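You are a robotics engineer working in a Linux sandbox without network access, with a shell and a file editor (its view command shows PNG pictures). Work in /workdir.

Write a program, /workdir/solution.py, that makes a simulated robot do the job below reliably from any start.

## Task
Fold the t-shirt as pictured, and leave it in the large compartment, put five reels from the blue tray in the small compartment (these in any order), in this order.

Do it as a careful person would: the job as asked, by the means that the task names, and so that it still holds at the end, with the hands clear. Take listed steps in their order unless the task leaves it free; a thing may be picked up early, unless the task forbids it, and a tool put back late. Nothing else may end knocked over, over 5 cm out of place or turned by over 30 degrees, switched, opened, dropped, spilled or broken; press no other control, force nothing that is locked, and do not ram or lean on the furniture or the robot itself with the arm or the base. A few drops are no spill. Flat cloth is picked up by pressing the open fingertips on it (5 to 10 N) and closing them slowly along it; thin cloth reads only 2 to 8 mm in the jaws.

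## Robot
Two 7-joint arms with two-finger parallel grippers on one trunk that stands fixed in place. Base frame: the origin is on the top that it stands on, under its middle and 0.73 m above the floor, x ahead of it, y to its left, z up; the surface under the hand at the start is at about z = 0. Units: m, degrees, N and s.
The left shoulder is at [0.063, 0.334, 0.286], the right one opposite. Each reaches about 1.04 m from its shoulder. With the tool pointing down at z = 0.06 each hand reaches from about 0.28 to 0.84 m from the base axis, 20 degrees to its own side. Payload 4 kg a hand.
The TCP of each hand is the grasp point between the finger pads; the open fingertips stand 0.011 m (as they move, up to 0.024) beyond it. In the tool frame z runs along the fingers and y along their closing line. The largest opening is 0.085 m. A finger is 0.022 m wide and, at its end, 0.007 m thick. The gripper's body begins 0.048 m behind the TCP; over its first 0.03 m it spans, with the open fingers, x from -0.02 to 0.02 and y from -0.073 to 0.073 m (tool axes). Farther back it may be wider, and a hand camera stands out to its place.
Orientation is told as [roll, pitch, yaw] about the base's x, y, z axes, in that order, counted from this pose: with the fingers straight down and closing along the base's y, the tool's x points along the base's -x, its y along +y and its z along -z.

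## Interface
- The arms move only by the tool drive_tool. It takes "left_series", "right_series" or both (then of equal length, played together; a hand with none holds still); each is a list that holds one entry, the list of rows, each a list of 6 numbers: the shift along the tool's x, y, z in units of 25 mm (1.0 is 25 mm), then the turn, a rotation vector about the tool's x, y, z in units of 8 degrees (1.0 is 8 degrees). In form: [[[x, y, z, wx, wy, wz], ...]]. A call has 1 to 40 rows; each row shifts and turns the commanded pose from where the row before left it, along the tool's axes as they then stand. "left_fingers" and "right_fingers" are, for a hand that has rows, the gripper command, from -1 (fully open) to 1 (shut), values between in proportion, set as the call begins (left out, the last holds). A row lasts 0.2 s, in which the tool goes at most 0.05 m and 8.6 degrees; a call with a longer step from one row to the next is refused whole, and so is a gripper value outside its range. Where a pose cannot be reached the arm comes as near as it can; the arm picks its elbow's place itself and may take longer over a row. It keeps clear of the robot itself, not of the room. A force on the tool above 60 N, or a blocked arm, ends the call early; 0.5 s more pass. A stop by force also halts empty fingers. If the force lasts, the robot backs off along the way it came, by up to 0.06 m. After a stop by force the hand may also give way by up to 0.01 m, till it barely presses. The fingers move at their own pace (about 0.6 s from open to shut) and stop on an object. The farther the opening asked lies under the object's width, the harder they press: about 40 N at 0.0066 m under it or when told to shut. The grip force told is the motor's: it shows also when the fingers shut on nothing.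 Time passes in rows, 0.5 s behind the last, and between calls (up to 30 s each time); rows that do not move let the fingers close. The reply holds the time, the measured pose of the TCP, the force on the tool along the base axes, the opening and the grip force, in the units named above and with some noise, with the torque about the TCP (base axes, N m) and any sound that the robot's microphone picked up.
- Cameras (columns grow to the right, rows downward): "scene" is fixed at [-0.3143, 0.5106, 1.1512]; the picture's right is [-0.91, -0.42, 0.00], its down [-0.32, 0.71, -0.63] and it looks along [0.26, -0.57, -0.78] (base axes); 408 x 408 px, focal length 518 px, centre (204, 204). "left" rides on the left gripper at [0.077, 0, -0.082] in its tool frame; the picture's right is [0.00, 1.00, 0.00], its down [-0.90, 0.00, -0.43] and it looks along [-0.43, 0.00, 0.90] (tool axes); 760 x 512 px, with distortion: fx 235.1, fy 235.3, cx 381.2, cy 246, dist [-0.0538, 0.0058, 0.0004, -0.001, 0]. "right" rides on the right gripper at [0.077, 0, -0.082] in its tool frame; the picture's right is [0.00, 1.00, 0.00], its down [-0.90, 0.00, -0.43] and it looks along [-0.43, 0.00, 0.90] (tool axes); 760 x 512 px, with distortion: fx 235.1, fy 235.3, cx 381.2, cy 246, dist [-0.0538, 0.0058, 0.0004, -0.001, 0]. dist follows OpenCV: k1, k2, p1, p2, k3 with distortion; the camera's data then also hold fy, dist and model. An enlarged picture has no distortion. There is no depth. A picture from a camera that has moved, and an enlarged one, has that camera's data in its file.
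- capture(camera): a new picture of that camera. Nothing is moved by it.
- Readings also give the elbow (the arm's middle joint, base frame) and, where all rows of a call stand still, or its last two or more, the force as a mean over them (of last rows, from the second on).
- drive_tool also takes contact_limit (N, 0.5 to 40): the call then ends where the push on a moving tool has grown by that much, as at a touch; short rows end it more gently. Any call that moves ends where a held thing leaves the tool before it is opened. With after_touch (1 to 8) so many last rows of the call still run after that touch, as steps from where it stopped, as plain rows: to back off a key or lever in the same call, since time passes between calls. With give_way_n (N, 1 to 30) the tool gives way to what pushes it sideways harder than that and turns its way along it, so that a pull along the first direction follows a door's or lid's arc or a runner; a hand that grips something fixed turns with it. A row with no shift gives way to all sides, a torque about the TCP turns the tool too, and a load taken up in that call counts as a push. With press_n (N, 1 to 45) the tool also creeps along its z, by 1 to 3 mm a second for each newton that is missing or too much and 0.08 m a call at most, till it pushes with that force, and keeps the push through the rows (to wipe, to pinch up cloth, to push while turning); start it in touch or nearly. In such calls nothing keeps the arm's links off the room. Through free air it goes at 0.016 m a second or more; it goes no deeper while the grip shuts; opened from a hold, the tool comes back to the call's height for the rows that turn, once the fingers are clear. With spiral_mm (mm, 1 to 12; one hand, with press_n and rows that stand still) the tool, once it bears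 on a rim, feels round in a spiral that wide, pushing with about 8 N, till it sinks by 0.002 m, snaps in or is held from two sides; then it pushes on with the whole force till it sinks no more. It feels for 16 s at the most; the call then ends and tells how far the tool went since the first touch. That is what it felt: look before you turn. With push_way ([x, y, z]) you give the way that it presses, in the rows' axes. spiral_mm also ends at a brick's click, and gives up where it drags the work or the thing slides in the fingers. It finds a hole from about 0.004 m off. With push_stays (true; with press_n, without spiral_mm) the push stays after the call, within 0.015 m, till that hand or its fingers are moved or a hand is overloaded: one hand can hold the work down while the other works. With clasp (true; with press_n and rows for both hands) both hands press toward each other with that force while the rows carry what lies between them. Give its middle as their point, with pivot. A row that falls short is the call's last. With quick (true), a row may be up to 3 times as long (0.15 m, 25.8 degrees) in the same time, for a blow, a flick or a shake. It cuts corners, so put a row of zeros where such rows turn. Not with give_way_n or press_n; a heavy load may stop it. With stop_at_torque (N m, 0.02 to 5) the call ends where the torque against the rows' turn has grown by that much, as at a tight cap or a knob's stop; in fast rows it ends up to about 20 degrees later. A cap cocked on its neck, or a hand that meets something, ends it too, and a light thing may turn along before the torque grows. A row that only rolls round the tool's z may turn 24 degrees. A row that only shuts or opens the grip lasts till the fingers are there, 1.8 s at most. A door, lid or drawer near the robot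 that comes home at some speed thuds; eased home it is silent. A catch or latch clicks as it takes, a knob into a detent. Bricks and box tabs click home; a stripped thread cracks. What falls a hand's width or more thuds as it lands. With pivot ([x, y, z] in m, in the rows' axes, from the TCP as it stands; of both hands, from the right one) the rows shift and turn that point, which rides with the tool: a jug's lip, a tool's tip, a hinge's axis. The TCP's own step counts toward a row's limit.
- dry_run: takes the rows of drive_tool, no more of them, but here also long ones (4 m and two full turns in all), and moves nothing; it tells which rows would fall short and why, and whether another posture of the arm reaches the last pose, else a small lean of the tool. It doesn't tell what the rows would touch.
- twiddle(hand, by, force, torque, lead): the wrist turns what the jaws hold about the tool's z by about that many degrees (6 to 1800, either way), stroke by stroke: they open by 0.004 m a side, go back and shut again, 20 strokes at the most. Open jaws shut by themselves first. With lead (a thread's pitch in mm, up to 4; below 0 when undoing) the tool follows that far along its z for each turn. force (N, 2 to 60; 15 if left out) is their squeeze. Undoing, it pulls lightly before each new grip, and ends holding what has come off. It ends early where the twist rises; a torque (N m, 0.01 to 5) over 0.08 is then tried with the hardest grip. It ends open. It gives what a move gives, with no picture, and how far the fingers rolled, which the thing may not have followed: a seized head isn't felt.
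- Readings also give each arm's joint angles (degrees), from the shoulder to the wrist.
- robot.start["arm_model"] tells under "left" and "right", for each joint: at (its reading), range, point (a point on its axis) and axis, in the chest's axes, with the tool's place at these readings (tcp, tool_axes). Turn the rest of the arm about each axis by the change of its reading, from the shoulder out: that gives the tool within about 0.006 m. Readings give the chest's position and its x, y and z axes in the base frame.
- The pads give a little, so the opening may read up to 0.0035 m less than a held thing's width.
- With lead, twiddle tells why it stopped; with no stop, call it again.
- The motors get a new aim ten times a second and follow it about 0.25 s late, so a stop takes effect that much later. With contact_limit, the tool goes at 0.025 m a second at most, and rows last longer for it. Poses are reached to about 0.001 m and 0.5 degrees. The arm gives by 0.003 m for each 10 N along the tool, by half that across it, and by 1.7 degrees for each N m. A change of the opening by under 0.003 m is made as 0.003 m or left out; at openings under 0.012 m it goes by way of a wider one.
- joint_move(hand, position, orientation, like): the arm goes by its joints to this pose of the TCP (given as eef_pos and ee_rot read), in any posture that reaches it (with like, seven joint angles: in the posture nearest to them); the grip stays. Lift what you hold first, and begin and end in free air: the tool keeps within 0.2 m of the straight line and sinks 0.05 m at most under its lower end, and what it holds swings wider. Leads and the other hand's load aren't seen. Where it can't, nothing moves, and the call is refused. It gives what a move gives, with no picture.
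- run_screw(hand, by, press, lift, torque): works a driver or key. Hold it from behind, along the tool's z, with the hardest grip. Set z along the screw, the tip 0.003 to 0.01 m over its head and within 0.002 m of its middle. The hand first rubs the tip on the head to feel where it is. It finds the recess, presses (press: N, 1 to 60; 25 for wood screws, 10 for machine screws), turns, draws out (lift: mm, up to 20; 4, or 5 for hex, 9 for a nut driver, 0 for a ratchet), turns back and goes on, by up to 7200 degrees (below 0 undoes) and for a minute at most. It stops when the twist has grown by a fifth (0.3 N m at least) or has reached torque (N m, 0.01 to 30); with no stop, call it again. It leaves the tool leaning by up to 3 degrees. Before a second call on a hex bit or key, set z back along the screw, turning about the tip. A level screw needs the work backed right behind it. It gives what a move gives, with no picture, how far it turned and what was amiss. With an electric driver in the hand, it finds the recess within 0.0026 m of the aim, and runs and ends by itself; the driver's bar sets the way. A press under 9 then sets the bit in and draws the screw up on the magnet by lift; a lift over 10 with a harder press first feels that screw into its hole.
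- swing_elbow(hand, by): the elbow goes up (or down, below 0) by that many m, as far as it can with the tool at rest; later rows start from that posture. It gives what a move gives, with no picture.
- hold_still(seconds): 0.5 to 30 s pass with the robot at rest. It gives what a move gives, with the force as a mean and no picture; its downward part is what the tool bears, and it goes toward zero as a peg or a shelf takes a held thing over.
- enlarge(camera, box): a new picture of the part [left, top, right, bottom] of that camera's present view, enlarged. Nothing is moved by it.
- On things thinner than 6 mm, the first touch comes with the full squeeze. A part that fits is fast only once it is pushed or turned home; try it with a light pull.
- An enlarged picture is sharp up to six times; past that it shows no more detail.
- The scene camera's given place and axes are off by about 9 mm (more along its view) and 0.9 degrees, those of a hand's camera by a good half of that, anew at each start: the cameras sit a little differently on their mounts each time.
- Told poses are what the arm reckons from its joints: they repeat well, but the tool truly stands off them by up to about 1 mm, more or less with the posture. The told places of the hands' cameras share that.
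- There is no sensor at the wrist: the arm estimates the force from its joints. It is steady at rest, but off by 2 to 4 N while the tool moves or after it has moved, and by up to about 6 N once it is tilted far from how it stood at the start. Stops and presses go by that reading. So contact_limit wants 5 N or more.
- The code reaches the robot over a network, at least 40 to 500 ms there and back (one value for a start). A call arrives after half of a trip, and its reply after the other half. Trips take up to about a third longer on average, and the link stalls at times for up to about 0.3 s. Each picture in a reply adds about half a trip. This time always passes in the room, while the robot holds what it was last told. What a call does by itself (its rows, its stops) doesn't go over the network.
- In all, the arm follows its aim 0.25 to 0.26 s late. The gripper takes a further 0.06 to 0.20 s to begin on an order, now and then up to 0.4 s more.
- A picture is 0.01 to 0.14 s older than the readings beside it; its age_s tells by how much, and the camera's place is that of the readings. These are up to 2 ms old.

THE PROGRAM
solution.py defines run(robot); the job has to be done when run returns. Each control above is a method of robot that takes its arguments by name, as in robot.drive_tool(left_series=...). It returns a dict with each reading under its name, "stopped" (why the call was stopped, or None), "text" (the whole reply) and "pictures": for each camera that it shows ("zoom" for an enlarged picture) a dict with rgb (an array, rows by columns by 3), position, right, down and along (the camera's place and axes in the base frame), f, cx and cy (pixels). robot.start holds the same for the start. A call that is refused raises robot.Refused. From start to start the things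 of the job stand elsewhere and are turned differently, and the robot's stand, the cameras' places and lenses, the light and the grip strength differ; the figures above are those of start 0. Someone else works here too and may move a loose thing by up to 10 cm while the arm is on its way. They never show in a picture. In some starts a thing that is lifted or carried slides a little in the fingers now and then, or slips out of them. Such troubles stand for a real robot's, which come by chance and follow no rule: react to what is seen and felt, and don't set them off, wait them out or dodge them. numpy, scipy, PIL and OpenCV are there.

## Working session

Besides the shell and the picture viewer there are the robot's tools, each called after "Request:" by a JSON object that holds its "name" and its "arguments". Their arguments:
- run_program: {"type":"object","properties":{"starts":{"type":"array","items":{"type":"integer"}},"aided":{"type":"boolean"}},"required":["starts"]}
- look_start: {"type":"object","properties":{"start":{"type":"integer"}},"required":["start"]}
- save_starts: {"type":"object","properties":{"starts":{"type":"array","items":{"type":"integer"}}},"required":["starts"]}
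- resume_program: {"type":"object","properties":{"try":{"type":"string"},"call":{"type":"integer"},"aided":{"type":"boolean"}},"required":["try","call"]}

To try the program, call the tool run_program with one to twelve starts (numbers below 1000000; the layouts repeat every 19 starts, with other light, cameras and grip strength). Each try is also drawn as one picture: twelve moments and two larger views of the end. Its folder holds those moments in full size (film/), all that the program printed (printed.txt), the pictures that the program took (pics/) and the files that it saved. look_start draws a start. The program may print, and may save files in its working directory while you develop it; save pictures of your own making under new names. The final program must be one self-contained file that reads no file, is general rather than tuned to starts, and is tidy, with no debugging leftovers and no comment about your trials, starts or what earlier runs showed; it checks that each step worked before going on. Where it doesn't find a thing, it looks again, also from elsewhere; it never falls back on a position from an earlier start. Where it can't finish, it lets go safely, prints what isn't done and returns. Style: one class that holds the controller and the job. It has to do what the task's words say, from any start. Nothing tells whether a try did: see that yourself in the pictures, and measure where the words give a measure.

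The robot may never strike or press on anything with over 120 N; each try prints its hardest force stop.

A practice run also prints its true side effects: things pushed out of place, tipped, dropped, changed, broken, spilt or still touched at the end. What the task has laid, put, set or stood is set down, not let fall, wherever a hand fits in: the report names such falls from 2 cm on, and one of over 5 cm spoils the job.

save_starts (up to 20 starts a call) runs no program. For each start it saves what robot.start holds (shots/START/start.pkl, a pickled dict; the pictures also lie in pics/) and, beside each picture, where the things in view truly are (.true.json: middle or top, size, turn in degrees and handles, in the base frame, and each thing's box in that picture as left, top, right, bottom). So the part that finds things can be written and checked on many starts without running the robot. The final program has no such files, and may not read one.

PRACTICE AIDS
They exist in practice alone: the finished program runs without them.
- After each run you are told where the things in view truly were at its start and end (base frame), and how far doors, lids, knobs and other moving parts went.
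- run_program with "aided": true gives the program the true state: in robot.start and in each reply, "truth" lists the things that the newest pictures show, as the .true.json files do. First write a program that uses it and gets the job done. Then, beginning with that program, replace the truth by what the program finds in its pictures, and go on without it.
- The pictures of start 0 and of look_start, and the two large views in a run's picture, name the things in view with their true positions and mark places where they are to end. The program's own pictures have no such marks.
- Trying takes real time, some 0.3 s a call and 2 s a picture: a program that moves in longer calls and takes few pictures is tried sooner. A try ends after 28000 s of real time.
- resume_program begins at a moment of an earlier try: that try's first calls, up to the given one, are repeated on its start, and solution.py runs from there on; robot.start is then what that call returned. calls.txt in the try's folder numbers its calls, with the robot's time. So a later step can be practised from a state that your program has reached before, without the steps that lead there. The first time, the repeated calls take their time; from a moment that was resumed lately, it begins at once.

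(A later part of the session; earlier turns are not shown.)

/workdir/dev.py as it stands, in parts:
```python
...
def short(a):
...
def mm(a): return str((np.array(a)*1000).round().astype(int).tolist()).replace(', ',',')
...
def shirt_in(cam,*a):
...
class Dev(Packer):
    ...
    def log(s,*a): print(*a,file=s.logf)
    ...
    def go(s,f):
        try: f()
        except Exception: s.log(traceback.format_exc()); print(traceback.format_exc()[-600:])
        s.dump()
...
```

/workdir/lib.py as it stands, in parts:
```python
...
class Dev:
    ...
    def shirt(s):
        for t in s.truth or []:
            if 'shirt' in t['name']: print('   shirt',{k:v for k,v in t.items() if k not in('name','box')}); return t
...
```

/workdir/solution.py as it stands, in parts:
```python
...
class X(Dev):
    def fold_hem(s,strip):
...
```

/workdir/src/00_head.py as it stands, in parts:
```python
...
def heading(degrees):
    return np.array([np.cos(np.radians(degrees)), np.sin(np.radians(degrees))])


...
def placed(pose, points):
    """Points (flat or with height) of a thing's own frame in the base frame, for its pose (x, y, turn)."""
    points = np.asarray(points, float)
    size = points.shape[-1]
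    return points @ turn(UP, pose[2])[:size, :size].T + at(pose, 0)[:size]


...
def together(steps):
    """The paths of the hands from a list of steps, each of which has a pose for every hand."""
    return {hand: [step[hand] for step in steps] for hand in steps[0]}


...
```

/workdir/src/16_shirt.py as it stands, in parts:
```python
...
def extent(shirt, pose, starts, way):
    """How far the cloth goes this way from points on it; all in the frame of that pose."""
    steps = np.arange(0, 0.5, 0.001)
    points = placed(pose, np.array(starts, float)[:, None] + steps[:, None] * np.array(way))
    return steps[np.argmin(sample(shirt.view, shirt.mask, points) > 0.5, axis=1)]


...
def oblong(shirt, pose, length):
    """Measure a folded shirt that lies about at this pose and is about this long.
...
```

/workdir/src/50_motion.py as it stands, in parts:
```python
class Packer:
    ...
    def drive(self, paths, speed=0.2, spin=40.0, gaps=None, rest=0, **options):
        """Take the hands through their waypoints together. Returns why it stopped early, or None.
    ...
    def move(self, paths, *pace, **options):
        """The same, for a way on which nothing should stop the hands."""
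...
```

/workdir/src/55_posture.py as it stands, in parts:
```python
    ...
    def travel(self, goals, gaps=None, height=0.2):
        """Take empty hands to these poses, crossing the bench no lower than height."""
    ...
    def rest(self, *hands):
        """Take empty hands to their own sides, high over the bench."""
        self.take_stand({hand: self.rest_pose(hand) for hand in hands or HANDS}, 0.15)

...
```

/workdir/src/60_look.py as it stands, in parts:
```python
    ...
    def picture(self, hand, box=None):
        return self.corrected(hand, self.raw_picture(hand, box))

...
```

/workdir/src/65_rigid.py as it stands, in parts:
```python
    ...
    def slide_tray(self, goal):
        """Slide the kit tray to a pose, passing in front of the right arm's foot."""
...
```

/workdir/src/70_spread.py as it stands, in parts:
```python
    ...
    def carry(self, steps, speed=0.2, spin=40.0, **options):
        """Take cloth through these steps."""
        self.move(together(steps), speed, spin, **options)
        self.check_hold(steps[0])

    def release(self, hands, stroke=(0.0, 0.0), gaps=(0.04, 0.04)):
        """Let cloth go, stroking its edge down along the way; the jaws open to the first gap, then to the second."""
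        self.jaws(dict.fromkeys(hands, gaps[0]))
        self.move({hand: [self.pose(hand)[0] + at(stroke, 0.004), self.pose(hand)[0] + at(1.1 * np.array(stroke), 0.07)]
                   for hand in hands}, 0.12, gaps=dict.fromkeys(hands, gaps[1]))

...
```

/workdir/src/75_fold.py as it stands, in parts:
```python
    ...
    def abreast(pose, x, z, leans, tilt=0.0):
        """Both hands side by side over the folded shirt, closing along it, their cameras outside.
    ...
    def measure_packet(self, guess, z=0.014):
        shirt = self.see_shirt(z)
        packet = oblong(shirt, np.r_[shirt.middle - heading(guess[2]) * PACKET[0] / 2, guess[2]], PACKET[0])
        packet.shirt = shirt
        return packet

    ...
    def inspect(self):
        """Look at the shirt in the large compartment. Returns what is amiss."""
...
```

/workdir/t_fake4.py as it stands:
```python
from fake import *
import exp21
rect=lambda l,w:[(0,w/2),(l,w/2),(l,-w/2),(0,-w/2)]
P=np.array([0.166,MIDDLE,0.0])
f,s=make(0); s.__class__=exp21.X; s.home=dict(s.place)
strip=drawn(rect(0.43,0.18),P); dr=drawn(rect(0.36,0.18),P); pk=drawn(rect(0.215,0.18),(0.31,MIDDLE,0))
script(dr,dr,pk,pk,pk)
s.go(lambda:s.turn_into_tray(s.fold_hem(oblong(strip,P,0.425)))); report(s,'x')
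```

View /workdir/w/m.png

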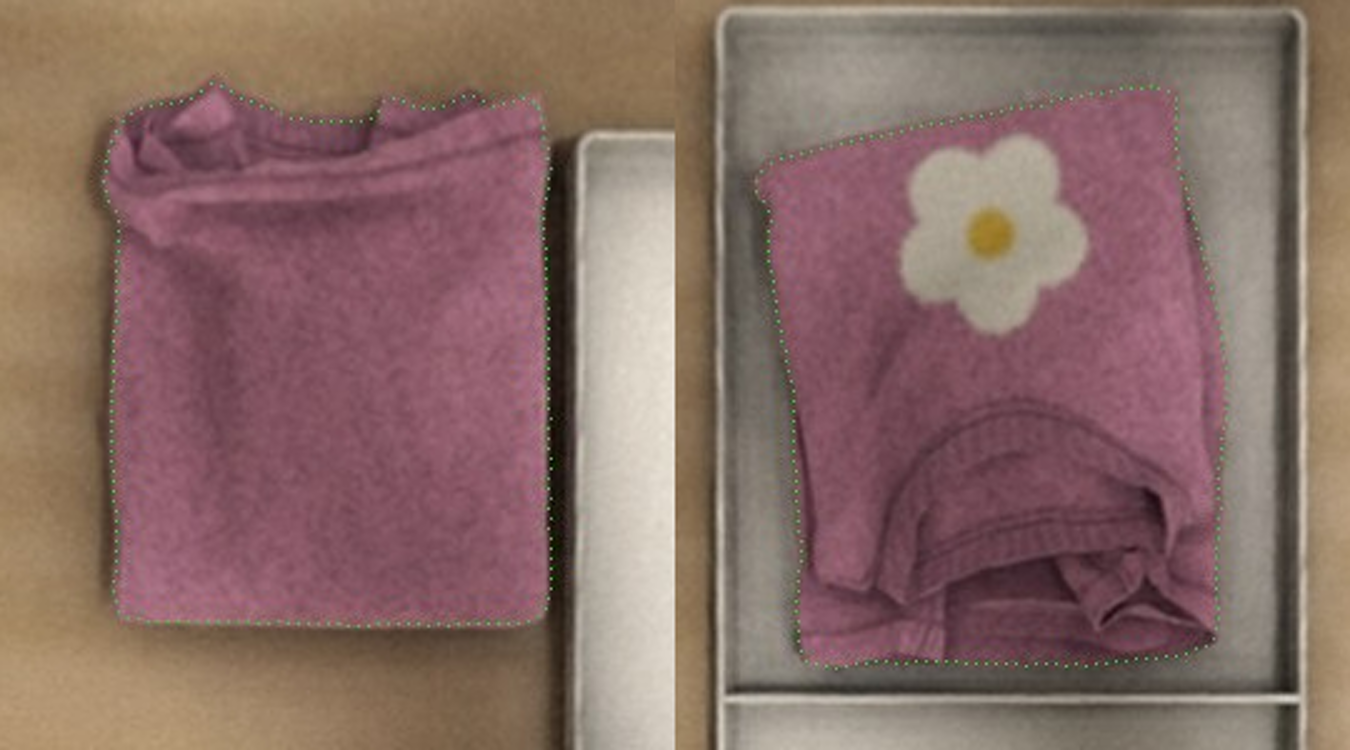

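```bash
cd /workdir; cat > exp22.py <<'E'
import sys; sys.path.insert(0,'/workdir')
import dev
from dev import *
P0=((-0.12, 0.195, 0), (-0.062, 0.163, 0), (0.015, 0.094, -4), (0.068, 0.02, -7))
PATHS=[('now',-0.12,P0,0.15,0,0),
 ('taut',-0.15,((-0.125,0.205,0),(-0.05,0.18,0),(0.02,0.125,-4),(0.06,0.07,-7),(0.072,0.02,-7)),0.15,0,0),
 ('fast',-0.12,P0,0.4,0,0),
 ('slack',-0.12,((-0.115,0.185,0),(-0.085,0.12,0),(-0.02,0.06,-4),(0.068,0.02,-7)),0.15,0,0),
 ('shift',-0.12,P0,0.15,0.012,0),
 ('drag',-0.15,((-0.13,0.19,0),(-0.07,0.12,0),(0.0,0.06,-4),(0.045,0.03,-7),(0.072,0.02,-7)),0.15,0,0),
 ('wide',-0.12,P0,0.15,0,0.004),
 ('now',-0.12,P0,0.15,0,0)]
class X(Dev):
    def ab(s,large,x,z,tilt=0,y=0,wide=0):
        r=s.abreast(np.r_[placed(large,(0,y)),large[2]],x,z,(11,-11),tilt)
        return {h:(p+np.array([0,SIDE[h]*wide,0]),rot) for h,(p,rot) in r.items()}
    def shirt_truth(s,large):
        t=[t for t in s.truth if 'shirt' in t['name']][0]
        return f"own{mm(own(large,np.array(t['own_corners'])[:,:2]))} neck{mm(own(large,t['neck'][:2]))} top {t['top_z']*1000:.0f}"
    def turn_into_tray(s,packet):
        s.rest()
        s.slide_tray(np.array([0.305, packet.shirt.border[:, 1].min() - 0.012 - TRAY[1], 0.0]))
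        pose, leans = s.measure_packet(packet.pose).pose, (11, -11)
        print('bench',short(packet),s.shirt_truth(pose))
        s.rest()
        s.travel(s.abreast(pose, 0.015, 0.05, leans, 15), dict.fromkeys(HANDS, 0.045), 0.12)
        s.move(together([s.abreast(pose, 0.017, 0.007, leans, 15)]), 0.05)
        s.drive(together([s.abreast(pose, 0.024, 0.005, leans, 15)]), 0.02, gaps=dict.fromkeys(HANDS, 0))
        s.carry([s.abreast(pose, x, z, leans, tilt) for x, z, tilt in ((0.04, 0.08, 10), (0.08, 0.17, 0), (0.1, 0.245, 0))])
        large=s.large()
        for k,(name,x0,path,speed,shift,wide) in enumerate(PATHS):
            if k: s.carry([s.ab(large,0.03,0.1),s.ab(large,-0.04,0.19),s.ab(large,x0,0.245,0,shift,wide)],0.2,rest=4)
            else: s.carry([s.ab(large,x0,0.245,0,shift,wide)],0.15,rest=5)
            hang=s.shirt_truth(large)
            s.carry([s.ab(large,x,z,tilt,shift*(1-i/(len(path)-1)),wide) for i,(x,z,tilt) in enumerate(path)],speed)
            e=[]
            for h in HANDS:
                sh=dev.shirt_in(s.picture(h),0.015); e.append(extent(sh,large,[(x,SIDE[h]*0.05) for x in (-0.085,-0.06,-0.035,-0.01,0.015)],(0,SIDE[h]))+0.05)
            print(name,'hang',hang,'\n      laid',s.shirt_truth(large),'L',mm(e[0]),'R',mm(e[1]),'W',mm(e[0]+e[1]))
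        s.release(HANDS, 0.026 * heading(large[2]), (0.025, 0.04))
        s.rest(); s.slide_tray(np.array([0.37, MIDDLE - 0.005, 0.0])); print(s.inspect())
def run(robot):
    s=X(robot,resume=('028_start68',120))
    def job():
        strip=oblong(dev.shirt_in(s.picture('left',[140,0,620,300]),0.008),np.array([0.168,MIDDLE,0]),LENGTH-0.01); s.log(short(strip))
        s.turn_into_tray(s.fold_hem(strip))
    s.go(job)
E
sed -e 's/exp21/exp22/g' -e 's/script(dr,dr,pk,pk,pk)/script(strip,pk,pk,pk); s.truth=[dict(name="shirt",own_corners=np.zeros((4,3)),neck=np.zeros(3),top_z=0)]; dev.Dev.true=lambda *a:""/' t_fake4.py > t_fake5.py; python t_fake5.py 2>&1 | cut -c1-200 | tail -12; cp exp22.py solution.py
```

```text
  >> set_upright @26 44s right [0.450,-0.5 | #31 55s/1 r [318,-222,73] [-15,-11,93] F[0,0,0] g45.0 q[-14,26,-38,151 |    !! ['SHORT right q4=152', 'SHORT left q7=-164']
  >> set_upright @26 44s right [0.450,-0.5 | #32 57s/1 r [320,-222,30] [-15,-11,93] F[0,0,0] g45.0 q[-13,42,-40,153 |    !! ['SHORT left q7=-165', 'SHORT right q4=154']
  >> set_upright @26 44s right [0.450,-0.5 | #33 58s/1 r [327,-222,28] [-15,-11,93] F[0,0,0] g3.0 q[-13,42,-40,152, |    !! ['SHORT left q7=-165', 'SHORT right q4=153']
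  >> set_upright @26 44s right [0.450,-0.5 | #34 60s/1 r [409,-222,269] [0,-11,90] F[0,0,0] g3.0 q[26,8,22,105,-15, |    !! ['SHORT right q4=147']
  >> set_upright @26 44s right [0.450,-0.5 | #35 64s/1 r [224,-441,269] [0,-11,90] F[0,0,0] g3.0 q[7,-12,45,122,0,7 |    !! ['SHORT left q7=-169', 'SHORT right q2=-12']
  >> set_upright @26 44s right [0.450,-0.5 | #36 67s/1 r [415,-441,44] [7,-11,89] F[0,0,0] g3.0 q[2,43,39,110,-40,5 |    !! ['SHORT left q7=-170']
  >> set_upright @26 44s right [0.450,-0.5 | #39 70s/2 r [194,-441,269] [0,-11,90] F[0,0,0] g3.0 q[13,-19,48,124,5, |    !! ['SHORT left q7=-172', 'SHORT right q2=-19']
  >> set_upright @26 44s right [0.450,-0.5 | #40 73s/2 r [419,-441,44] [7,-11,89] F[0,0,0] g3.0 q[6,46,46,110,-45,5 |    !! ['SHORT left q7=-171', 'SHORT right q2=-15']
  >> set_upright @26 44s right [0.450,-0.5 | #43 76s/2 r [224,-441,269] [0,-11,90] F[0,0,0] g3.0 q[27,-18,57,122,6, |    !! ['SHORT left q7=-169', 'SHORT right q2=-19']
  >> set_upright @26 44s right [0.450,-0.5 | #44 78s/2 r [415,-441,44] [7,-11,89] F[0,0,0] g3.0 q[11,50,54,111,-51, |    !! ['SHORT left q7=-167', 'SHORT right q3=84']
  >> set_upright @26 44s right [0.450,-0.5 | #47 81s/2 r [224,-441,269] [0,-11,90] F[0,0,0] g3.0 q[60,18,128,122,-1 |    !! ['SHORT right q3=129', 'SHORT left q7=-169']
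  >> set_upright @26 44s right [0.450,-0.5 | #48 84s/2 r [415,-441,44] [7,-11,89] F[0,0,0] g3.0 q[10,49,52,111,-49, |    !! ['SHORT left q7=-169', 'SHORT right q3=123']
```

Request:
{"name": "resume_program", "arguments": {"try": "028_start68", "call": 120, "aided": true}}

```text
start 68: the program ran to its end; ended at 479 s after 84 calls; force stops 0; side effects: kit tray was pushed out of place; picture: runs/030_start68/film.png
truly, at the start (base frame, m): large compartment top [0.249, -0.59, 0.004], turned -80.0 degrees; pink t-shirt middle [0.186, -0.169, 0.032], its own corners (two of the hem, then the upper outer ends) [[0.265, -0.164, 0.001], [0.193, -0.174, 0.001], [0.137, -0.071, 0.001], [0.241, -0.246, 0.001]], the middle of its top edge [0.102, -0.147, 0.005], 20% lying open; reel middle [0.188, 0.127, 0.015], turned -117.0 degrees; reel middle [0.051, 0.144, 0.015], turned 143.0 degrees; reel middle [0.094, 0.205, 0.015], turned 168.0 degrees; reel middle [0.12, 0.135, 0.015], turned -167.0 degrees; reel middle [0.162, 0.196, 0.015], turned -142.0 degrees; folding leaflet middle [0.488, -0.152, 0.133], turned -83.0 degrees; kit tray middle [0.211, -0.596, 0.011], turned -80.0 degrees
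truly, at the end (base frame, m): large compartment top [0.407, -0.155, 0.004], turned -90.0 degrees; pink t-shirt middle [0.415, -0.156, 0.017], its own corners (two of the hem, then the upper outer ends) [[0.307, -0.186, 0.008], [0.317, -0.114, 0.009], [0.388, -0.189, 0.02], [0.403, -0.124, 0.016]], the middle of its top edge [0.302, -0.168, 0.008], 26% lying open; reel middle [0.188, 0.127, 0.015], turned -117.0 degrees; small compartment top [0.231, -0.155, 0.004], turned -90.0 degrees; reel middle [0.051, 0.144, 0.015], turned 143.0 degrees; reel middle [0.094, 0.205, 0.015], turned 168.0 degrees; reel middle [0.12, 0.135, 0.015], turned -167.0 degrees; reel middle [0.162, 0.196, 0.015], turned -142.0 degrees; kit tray middle [0.368, -0.155, 0.011], turned -90.0 degrees
bench pose[0.378,-0.140,-0.393] w[178,177,177,175,174,172,169,170,178] near[2,2,1,1,0,-1,-2,-2,-2] far[219,211,213,196,194,194,204,207,208] own[[215,-30],[196,36],[92,-38],[74,11]] neck[199,-2] top 39
now hang own[[-105,-43],[-103,40],[-122,-39],[-116,12]] neck[-129,-10] top 270 
      laid own[[-86,-53],[-80,63],[6,-41],[10,12]] neck[-99,-11] top 48 L [73,95,98,96,94] R [89,100,94,91,90] W [162,195,192,187,184]
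taut hang own[[-139,-45],[-139,47],[-148,-39],[-143,16]] neck[-154,-12] top 271 
      laid own[[-70,-43],[-58,47],[23,-38],[30,15]] neck[-84,-13] top 52 L [66,78,92,94,94] R [74,92,95,89,88] W [140,170,187,183,182]
fast hang own[[-105,-41],[-106,44],[-115,-38],[-111,17]] neck[-121,-12] top 271 
      laid own[[-97,-45],[-85,47],[-4,-39],[8,16]] neck[-105,-12] top 48 L [82,96,97,94,93] R [94,99,95,91,90] W [176,195,192,185,183]
slack hang own[[-114,-41],[-109,39],[-119,-40],[-113,16]] neck[-123,-18] top 270 
      laid own[[-96,-39],[-89,44],[-10,-41],[-1,13]] neck[-101,-13] top 48 L [79,96,95,94,92] R [96,99,94,91,88] W [175,195,189,185,180]
shift hang own[[-108,-24],[-107,52],[-120,-29],[-112,27]] neck[-121,-5] top 272 
      laid own[[-103,-31],[-90,54],[-14,-38],[0,18]] neck[-105,-10] top 47 L [85,102,102,98,98] R [90,91,91,91,87] W [175,193,193,189,185]
drag hang own[[-140,-34],[-140,40],[-152,-39],[-142,18]] neck[-157,-15] top 272 
      laid own[[-97,-34],[-78,56],[-20,-34],[-4,21]] neck[-102,-10] top 48 L [84,96,100,97,93] R [95,94,93,92,89] W [179,190,193,189,182]
wide hang own[[-108,-33],[-106,41],[-122,-34],[-111,26]] neck[-126,-14] top 271 
      laid own[[-101,-33],[-91,44],[-20,-35],[-4,25]] neck[-106,-14] top 48 L [85,94,97,94,93] R [96,99,97,97,93] W [181,193,194,191,186]
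now hang own[[-114,-36],[-112,35],[-122,-36],[-112,27]] neck[-132,-18] top 272 
      laid own[[-101,-30],[-91,42],[-21,-34],[-5,30]] neck[-106,-12] top 49 L [87,94,93,92,90] R [95,97,95,95,91] W [182,191,188,187,181]
[]
```

```bash
cd /workdir && ls && wc -l src/*.py && cat src/00_head.py src/75_fold.py
```

```text
__pycache__
after.py
chain.py
data.py
dev.py
exp1.py
exp10.py
exp11.py
exp12.py
exp13.py
exp14.py
exp15.py
exp16.py
exp17.py
exp18.py
exp19.py
exp2.py
exp20.py
exp21.py
exp22.py
exp3.py
exp4.py
exp5.py
exp6.py
exp7.py
exp8.py
exp9.py
fake.py
first.py
folds.py
kin.py
lays.py
lib.py
mkdata.py
mont.py
old
packs.py
pics
runs
shots
show.sh
solution.py
src
start0
summ.py
t2.py
t_a.py
t_cal.py
t_ctl.py
t_ext.py
t_fake1.py
t_fake2.py
t_fake3.py
t_fake4.py
t_fake5.py
t_find.py
t_fw.py
t_gap.py
t_h.py
t_hang.py
t_heap.py
t_heap2.py
t_hem.py
t_jm.py
t_pinch.py
t_pol.py
t_pol2.py
t_print.py
t_rect.py
t_rel.py
t_rope.py
t_shirt.py
t_skew.py
t_st.py
t_states.py
t_tips.py
t_tuck.py
t_x.py
w
  162 src/00_head.py
   66 src/10_view.py
   42 src/12_mount.py
  104 src/14_find.py
  174 src/16_shirt.py
  161 src/50_motion.py
   88 src/55_posture.py
   85 src/60_look.py
  101 src/65_rigid.py
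  210 src/70_spread.py
  192 src/75_fold.py
  132 src/80_reels.py
   56 src/90_job.py
 1573 total
"""Spread and fold a t-shirt, lay it in the kit tray, then move five reels into the tray."""
from contextlib import suppress
from itertools import combinations
from types import SimpleNamespace

import cv2
import numpy as np
from scipy import ndimage
from scipy.optimize import least_squares
from scipy.spatial import cKDTree
from scipy.spatial.transform import Rotation

HANDS = ("left", "right")
SIDE = {"left": 1.0, "right": -1.0}
DOWN = np.diag([-1.0, 1.0, -1.0])   # tool axes with the fingers straight down
UP = np.array([0.0, 0.0, 1.0])
UPPER_ARM, FOREARM = 0.421, 0.314
WRIST = 0.31                        # from the wrist joint to the TCP
OPEN = 0.085                        # largest opening of the jaws
WALL = 0.65                         # x of the wall behind the bench
TIPS = 0.0243                       # from the TCP to the closed fingertips
MIDDLE = -0.15                      # y of the strip of bench on which both hands work
PANEL_HALF, PANEL_LEAN = 0.21, 30.0  # half the leaflet's width, and how far it leans back
TRAY = (0.1775, 0.1175, 0.022)      # the kit tray: half its length, half its width, its height
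FLOOR = 0.004                       # height of the trays' floors
LARGE, SMALL = 0.039, -0.137        # middles of the compartments along the kit tray
REEL, REEL_TOP = 0.033, 0.026       # a reel's width, and the height of its top in a tray
CARRY = 0.038                       # how high a reel is lifted on its way
HAND_OVER = np.array([0.448, -0.54, 0.0])   # where the leaflet goes from one hand to the other
PARKED = np.array([0.448, -0.97, 0.0])      # and where it waits
PATIENCE = 1700                     # no new attempt on the shirt begins after so many seconds


class Failed(Exception):
    """A step did not work out."""


# ---------------------------------------------------------------- geometry

def unit(v):
    v = np.asarray(v, float)
    return v / max(np.linalg.norm(v), 1e-12)


def at(xy, z):
    return np.array([xy[0], xy[1], z], float)


def heading(degrees):
    return np.array([np.cos(np.radians(degrees)), np.sin(np.radians(degrees))])


def bearing(v):
    return float(np.degrees(np.arctan2(v[1], v[0])))


def left_of(v):
    return np.array([-v[1], v[0]], float)


def turn(axis, degrees):
    """Rotation matrix about a unit axis."""
    x, y, z = axis
    k = np.array([[0, -z, y], [z, 0, -x], [-y, x, 0]])
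    a = np.radians(degrees)
    return np.eye(3) + np.sin(a) * k + (1 - np.cos(a)) * k @ k


def placed(pose, points):
    """Points (flat or with height) of a thing's own frame in the base frame, for its pose (x, y, turn)."""
    points = np.asarray(points, float)
    size = points.shape[-1]
    return points @ turn(UP, pose[2])[:size, :size].T + at(pose, 0)[:size]


def own(pose, points):
    """Flat points of the base frame in a thing's own frame."""
    return (np.asarray(points, float) - pose[:2]) @ turn(UP, pose[2])[:2, :2]


def rpy(roll=0.0, pitch=0.0, yaw=0.0):
    return Rotation.from_euler("xyz", [roll, pitch, yaw], degrees=True).as_matrix() @ DOWN


def tool(along, closing):
    """Tool axes from the way the fingers point and their closing line."""
    z = unit(along)
    y = np.asarray(closing, float)
    y = unit(y - z * (y @ z))
    return np.column_stack([np.cross(y, z), y, z])


def rotvec(matrix):
    return Rotation.from_matrix(matrix).as_rotvec()


def tip_length(gap):
    """How far the fingertips stand beyond the TCP at this opening."""
    return float(np.interp(gap, [0.0, 0.02, 0.043, 0.06, 0.075, OPEN],
                           [0.0243, 0.0238, 0.0217, 0.0187, 0.0148, 0.011]))


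def wall_room(tcp, rot):
    """Room (m) left between the wall and the gripper with its camera."""
    parts = [([0.077, 0, -0.082], 0.04), ([0, 0.05, -0.06], 0.028), ([0, -0.05, -0.06], 0.028),
             ([0, 0, -WRIST], 0.055)]
    return min(WALL - (tcp + rot @ centre)[0] - radius for centre, radius in parts)


def flip_if(rot, wrong):
    """The same grip with the camera on the other side, if it is on the wrong one."""
    return rot @ turn(UP, 180) if wrong else rot


def with_tips_at(xy, z, rot):
    """The pose that has the closed fingertips at this place."""
    return at(xy, z) - TIPS * rot[:, 2], rot


def raised(pose, by):
    return pose[0] + by * UP, pose[1]


def together(steps):
    """The paths of the hands from a list of steps, each of which has a pose for every hand."""
    return {hand: [step[hand] for step in steps] for hand in steps[0]}


def project(cam, points):
    """Pixels of points given in the base frame."""
    d = np.asarray(points, float) - cam["position"]
    depth = np.maximum(d @ cam["along"], 1e-4)
    x, y = d @ cam["right"] / depth, d @ cam["down"] / depth
    if cam.get("dist") is not None:
        k1, k2, p1, p2, k3 = cam["dist"]
        r2 = np.minimum(x * x + y * y, 9.0)
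        g = 1 + r2 * (k1 + r2 * (k2 + r2 * k3))
        x, y = (x * g + 2 * p1 * x * y + p2 * (r2 + 2 * x * x),
                y * g + p1 * (r2 + 2 * y * y) + 2 * p2 * x * y)
    return np.stack([cam["cx"] + cam["f"] * x, cam["cy"] + cam.get("fy", cam["f"]) * y], -1)


def rays(cam, pixels):
    """Lines of sight of pixels, in the base frame."""
    pixels = np.asarray(pixels, float)
    x0 = (pixels[..., 0] - cam["cx"]) / cam["f"]
    y0 = (pixels[..., 1] - cam["cy"]) / cam.get("fy", cam["f"])
    x, y = x0, y0
    if cam.get("dist") is not None:
        k1, k2, p1, p2, k3 = cam["dist"]
        for _ in range(10):
            r2 = x * x + y * y
            g = 1 + r2 * (k1 + r2 * (k2 + r2 * k3))
            x, y = ((x0 - 2 * p1 * x * y - p2 * (r2 + 2 * x * x)) / g,
                    (y0 - p1 * (r2 + 2 * y * y) - 2 * p2 * x * y) / g)
    return x[..., None] * cam["right"] + y[..., None] * cam["down"] + cam["along"]


def on_plane(cam, pixels, z=0.0):
    d = rays(cam, pixels)
    return cam["position"] + d * ((z - cam["position"][2]) / d[..., 2])[..., None]

    # ------------------------------------------------------------ folding

    def swing(self, ends, rise):
        """Swing the fingertips over to these places, as a flap swings about its fold."""
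        paths = {}
        for hand, end in ends.items():
            start, rot = at(self.tips(hand), 0.004), self.pose(hand)[1]
            height = rise * np.linalg.norm(end - start) / 2
            points = [start + (end - start) * (1 - np.cos(a)) / 2 + height * np.sin(a) * UP
                      for a in np.linspace(0, np.pi, 9)[1:]]
            paths[hand] = [point - TIPS * rot[:, 2] for point in points]
        self.move(paths, 0.12)
        self.check_hold(ends)

    def fold_side(self, pose, side, other_edge):
        """Fold one side in with its sleeve. other_edge tells how far out the other side ends.

        A first swing at the armhole draws a tucked cuff out from under. The sleeve is then
        taken by its tip, and the side is laid out flat again and folded in one piece.
        """
        near, far = HANDS[::-1] if side > 0 else HANDS
        ahead, inward = heading(pose[2]), -side * heading(pose[2] + 90)
        extra = float(np.clip(PACKET[1] / 2 - other_edge, -0.01, 0.01)) if side > 0 else 0.0

        def spot(x, out, z=0.0):
            return at(placed(pose, (x, side * out)), z)
        self.rest()
        lean = (-0.28 if side < 0 else -0.15, 0.0)
        self.pinch({near: self.fingers_at(near, spot(0.018, 0.152), 0.0, ahead, lean, level=True),
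                    far: self.fingers_at(far, spot(0.325, 0.114), 0.0, ahead, level=True)}, 0.028)
        self.swing({near: spot(0.018, 0.055, 0.016), far: spot(0.325, 0.004, 0.018 + 0.008 * (side > 0))}, 0.8)
        self.release([far], 0.004 * inward, (0.02, 0.024))
        self.move({far: [self.fingers_at(far, spot(0.29, 0.05), 0.19, ahead)]}, gaps={far: 0.06})
        shirt = shirt_in(self.picture(far), 0.006)
        if shirt is None:
            raise Failed("the sleeve is out of sight")
        x, out = own(pose, tip_near(shirt, spot(0.315, 0.115)[:2], -inward, 0.05)) * (1, side)
        edge = np.mean(extent(shirt, pose, [(along, 0.0) for along in (0.215, 0.225, 0.235)], (0, -side)))
        crease = (HEM_HALF + SHOULDERS / 2 if side < 0 else SHOULDERS) - edge
        reach = out + 0.113
        self.pinch({far: self.fingers_at(far, spot(x - 0.006, out - 0.008), 0.0, ahead, level=True)}, 0.028)
        self.swing({near: spot(0.018, 0.14, 0.012), far: spot(x - 0.006, reach - 0.003, 0.012)}, 0.7)
        self.swing({near: spot(0.018, 0.044 + 2 * extra, 0.014),
                    far: spot(x - 0.006, 2 * crease - reach + 0.024, 0.018 + 0.005 * (side > 0))}, 0.85)
        self.release(HANDS, 0.018 * inward, (0.02, 0.024))

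    def fold_sides(self, pose):
        """Fold both sides and sleeves in. Returns the measures of the strip."""
        self.fold_side(pose, -1, HEM_HALF)
        shirt = self.see_shirt()
        pose, share = settle(shirt, [(0.0, -0.07)] + LEFT_HALF[:2], pose)
        folded = extent(shirt, pose, [(x, 0.0) for x in np.linspace(0.03, 0.39, 7)], (0, -1))
        if share < 0.8 or np.abs(folded - SHOULDERS / 2).max() > 0.021:
            raise Failed("the first side did not fold straight")
        self.fold_side(pose, 1, np.mean(folded[:4]))
        strip = oblong(self.see_shirt(0.008), pose, LENGTH - 0.01)
        if np.abs(strip.widths - (SHOULDERS + PACKET[1]) / 2).max() > 0.022 or abs(strip.far.max() - LENGTH) > 0.02:
            raise Failed("the sides did not fold straight")
        return strip

    @staticmethod
    def abreast(pose, x, z, leans, tilt=0.0):
        """Both hands side by side over the folded shirt, closing along it, their cameras outside.

        leans tell how far each wrist leans to the left, tilt how far the fingers point ahead.
        """
        ahead, left = at(heading(pose[2]), 0), at(heading(pose[2] + 90), 0)
        poses = {}
        for (hand, s), lean in zip(SIDE.items(), leans):
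            rot = turn(left, -tilt) @ tool(turn(ahead, -lean) @ -UP, ahead)
            poses[hand] = with_tips_at(placed(pose, (x, s * 0.067)), z, flip_if(rot, s * rot[:, 0] @ left < 0))
        return poses

    def fold_hem(self, strip):
        """Fold the hem up to the collar. Returns the measures of the packet."""
        pose, leans = strip.pose, (23, 24)
        grips = self.abreast(pose, 0.007, 0.0, leans)
        self.rest()
        self.set_upright("right", *raised(grips["right"], 0.11), 35)
        self.pinch(grips, 0.034)
        self.carry([self.abreast(pose, x, z, leans) for x, z in
                    ((0.015, 0.04), (0.055, 0.15), (0.115, 0.19), (0.17, 0.19))])
        shirt = shirt_in(self.picture("right"), 0.006)
        if shirt is None:
            raise Failed("the collar is out of sight")
        neck = 0.3 + extent(shirt, pose, [(0.3, -y) for y in np.linspace(0.04, 0.064, 7)], (1, 0)).max()
        if not LENGTH - 0.09 < neck < LENGTH + 0.01:
            raise Failed("the strip has moved away")
        end = np.r_[placed(pose, (neck - 0.034, 0.0)), pose[2]]
        self.carry([self.abreast(end, x, z, leans, tilt) for x, z, leans, tilt in
                    ((-0.11, 0.163, (18, 12), 5), (-0.05, 0.11, (14, 2), 12), (0.0, 0.022, (11, -7), 18))], 0.18)
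        self.release(HANDS, 0.028 * heading(pose[2]), (0.022, 0.045))
        return self.measure_packet(np.r_[placed(end, (0.03 - PACKET[0], 0.0)), pose[2]])

    def measure_packet(self, guess, z=0.014):
        shirt = self.see_shirt(z)
        packet = oblong(shirt, np.r_[shirt.middle - heading(guess[2]) * PACKET[0] / 2, guess[2]], PACKET[0])
        packet.shirt = shirt
        return packet

    @staticmethod
    def flaws(packet, slack=0.0):
        """What keeps a folded shirt from being the leaflet's neat rectangle."""
        points = own(packet.pose, packet.shirt.border)
        size = np.array([np.median(packet.far), np.median(packet.widths)])
        outside = np.abs(points - (size[0] / 2, 0.0)) - size / 2
        found = []
        if np.abs(size - PACKET).max() > 0.017 + slack or np.abs(np.ptp(points, axis=0) - PACKET).max() > 0.017 + slack:
            found.append("it is not true to size")
        if outside[:, 1].max() > 0.01 + slack or outside[:, 0].max() > 0.02 + slack:
            found.append("something sticks out")
        return found

    def large(self):
        """The pose of the large compartment."""
        tray = self.place["kit tray"]
        return np.r_[placed(tray, (LARGE, 0.0)), tray[2]]

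    def turn_into_tray(self, packet):
        """Lift the packet by its fold, and lay it the other way up in the large compartment."""
        right_edge = packet.shirt.border[:, 1].min()
        self.rest()
        self.slide_tray(np.array([0.305, right_edge - 0.012 - TRAY[1], 0.0]))
        pose, leans = self.measure_packet(packet.pose).pose, (11, -11)
        self.rest()
        self.travel(self.abreast(pose, 0.015, 0.05, leans, 15), dict.fromkeys(HANDS, 0.045), 0.12)
        self.move(together([self.abreast(pose, 0.017, 0.007, leans, 15)]), 0.05)
        self.drive(together([self.abreast(pose, 0.024, 0.005, leans, 15)]), 0.02, gaps=dict.fromkeys(HANDS, 0))
        self.check_hold(HANDS)
        self.carry([self.abreast(pose, x, z, leans, tilt) for x, z, tilt in
                    ((0.04, 0.08, 10), (0.08, 0.17, 0), (0.1, 0.245, 0))])
        self.carry([self.abreast(self.large(), -0.12, 0.245, leans)], 0.15)
        if not self.confirm(KIT_TRAY, "right"):
            self.spot(KIT_TRAY, [self.picture(hand) for hand in HANDS])
        large = self.large()
        self.carry([self.abreast(large, -0.12, 0.245, leans)], 0.15, rest=1)
        self.carry([self.abreast(large, x, z, leans, tilt) for x, z, tilt in
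                    ((-0.12, 0.195, 0), (-0.062, 0.163, 0), (0.015, 0.094, -4), (0.068, 0.02, -7))], 0.15)
        self.release(HANDS, 0.026 * heading(large[2]), (0.025, 0.04))

    def pack_shirt(self):
        """Spread, fold and stow the shirt, beginning anew while the result is not neat.

        Returns what is still amiss with it.
        """
        fresh = True
        while True:
            pose, fresh = self.spread(fresh), False
            last = self.state["time"] > PATIENCE - 380
            try:
                packet = self.fold_hem(self.fold_sides(pose))
                if self.flaws(packet, 0.02 if last else 0.004):
                    raise Failed("the packet is not neat: " + ", ".join(self.flaws(packet)))
                self.turn_into_tray(packet)
                self.rest()
                self.slide_tray(np.array([0.37, MIDDLE - 0.005, 0.0]))
                flaws = self.inspect()
                if not flaws or last:
                    return flaws
                raise Failed("the shirt in the tray is not neat: " + ", ".join(flaws))
            except Failed as trouble:
                self.recover(trouble)
                self.clear_middle()

    def inspect(self):
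        """Look at the shirt in the large compartment. Returns what is amiss."""
        packet = self.measure_packet(self.large(), 0.02)
        flaws = self.flaws(packet)
        if print_share(packet.shirt, packet.pose, 0.05, 0.2) < 0.6:
            flaws.append("its print is not on top")
        if np.any(np.abs(own(self.large(), packet.shirt.border)) > (0.137, 0.116)):
            flaws.append("it lies over the compartment's wall")
        return flaws

    def clear_middle(self):
        """Make room to spread the shirt again: take it out of the kit tray, and put that back."""
        if self.place["kit tray"][1] < -0.5:
            return
        shirt = self.see_shirt()
        if np.any(np.all(np.abs(own(self.place["kit tray"], shirt.border)) < np.add(TRAY[:2], 0.02), axis=1)):
            for _ in range(4):
                try:
                    hand = self.first_hold(shirt, outermost(shirt, 150))
                    self.draw_out(hand)
                    self.lay_down([hand])
                    break
                except Failed as trouble:
                    self.recover(trouble)
                    shirt = self.see_shirt()
        self.rest()
        self.slide_tray(self.home["kit tray"])
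```

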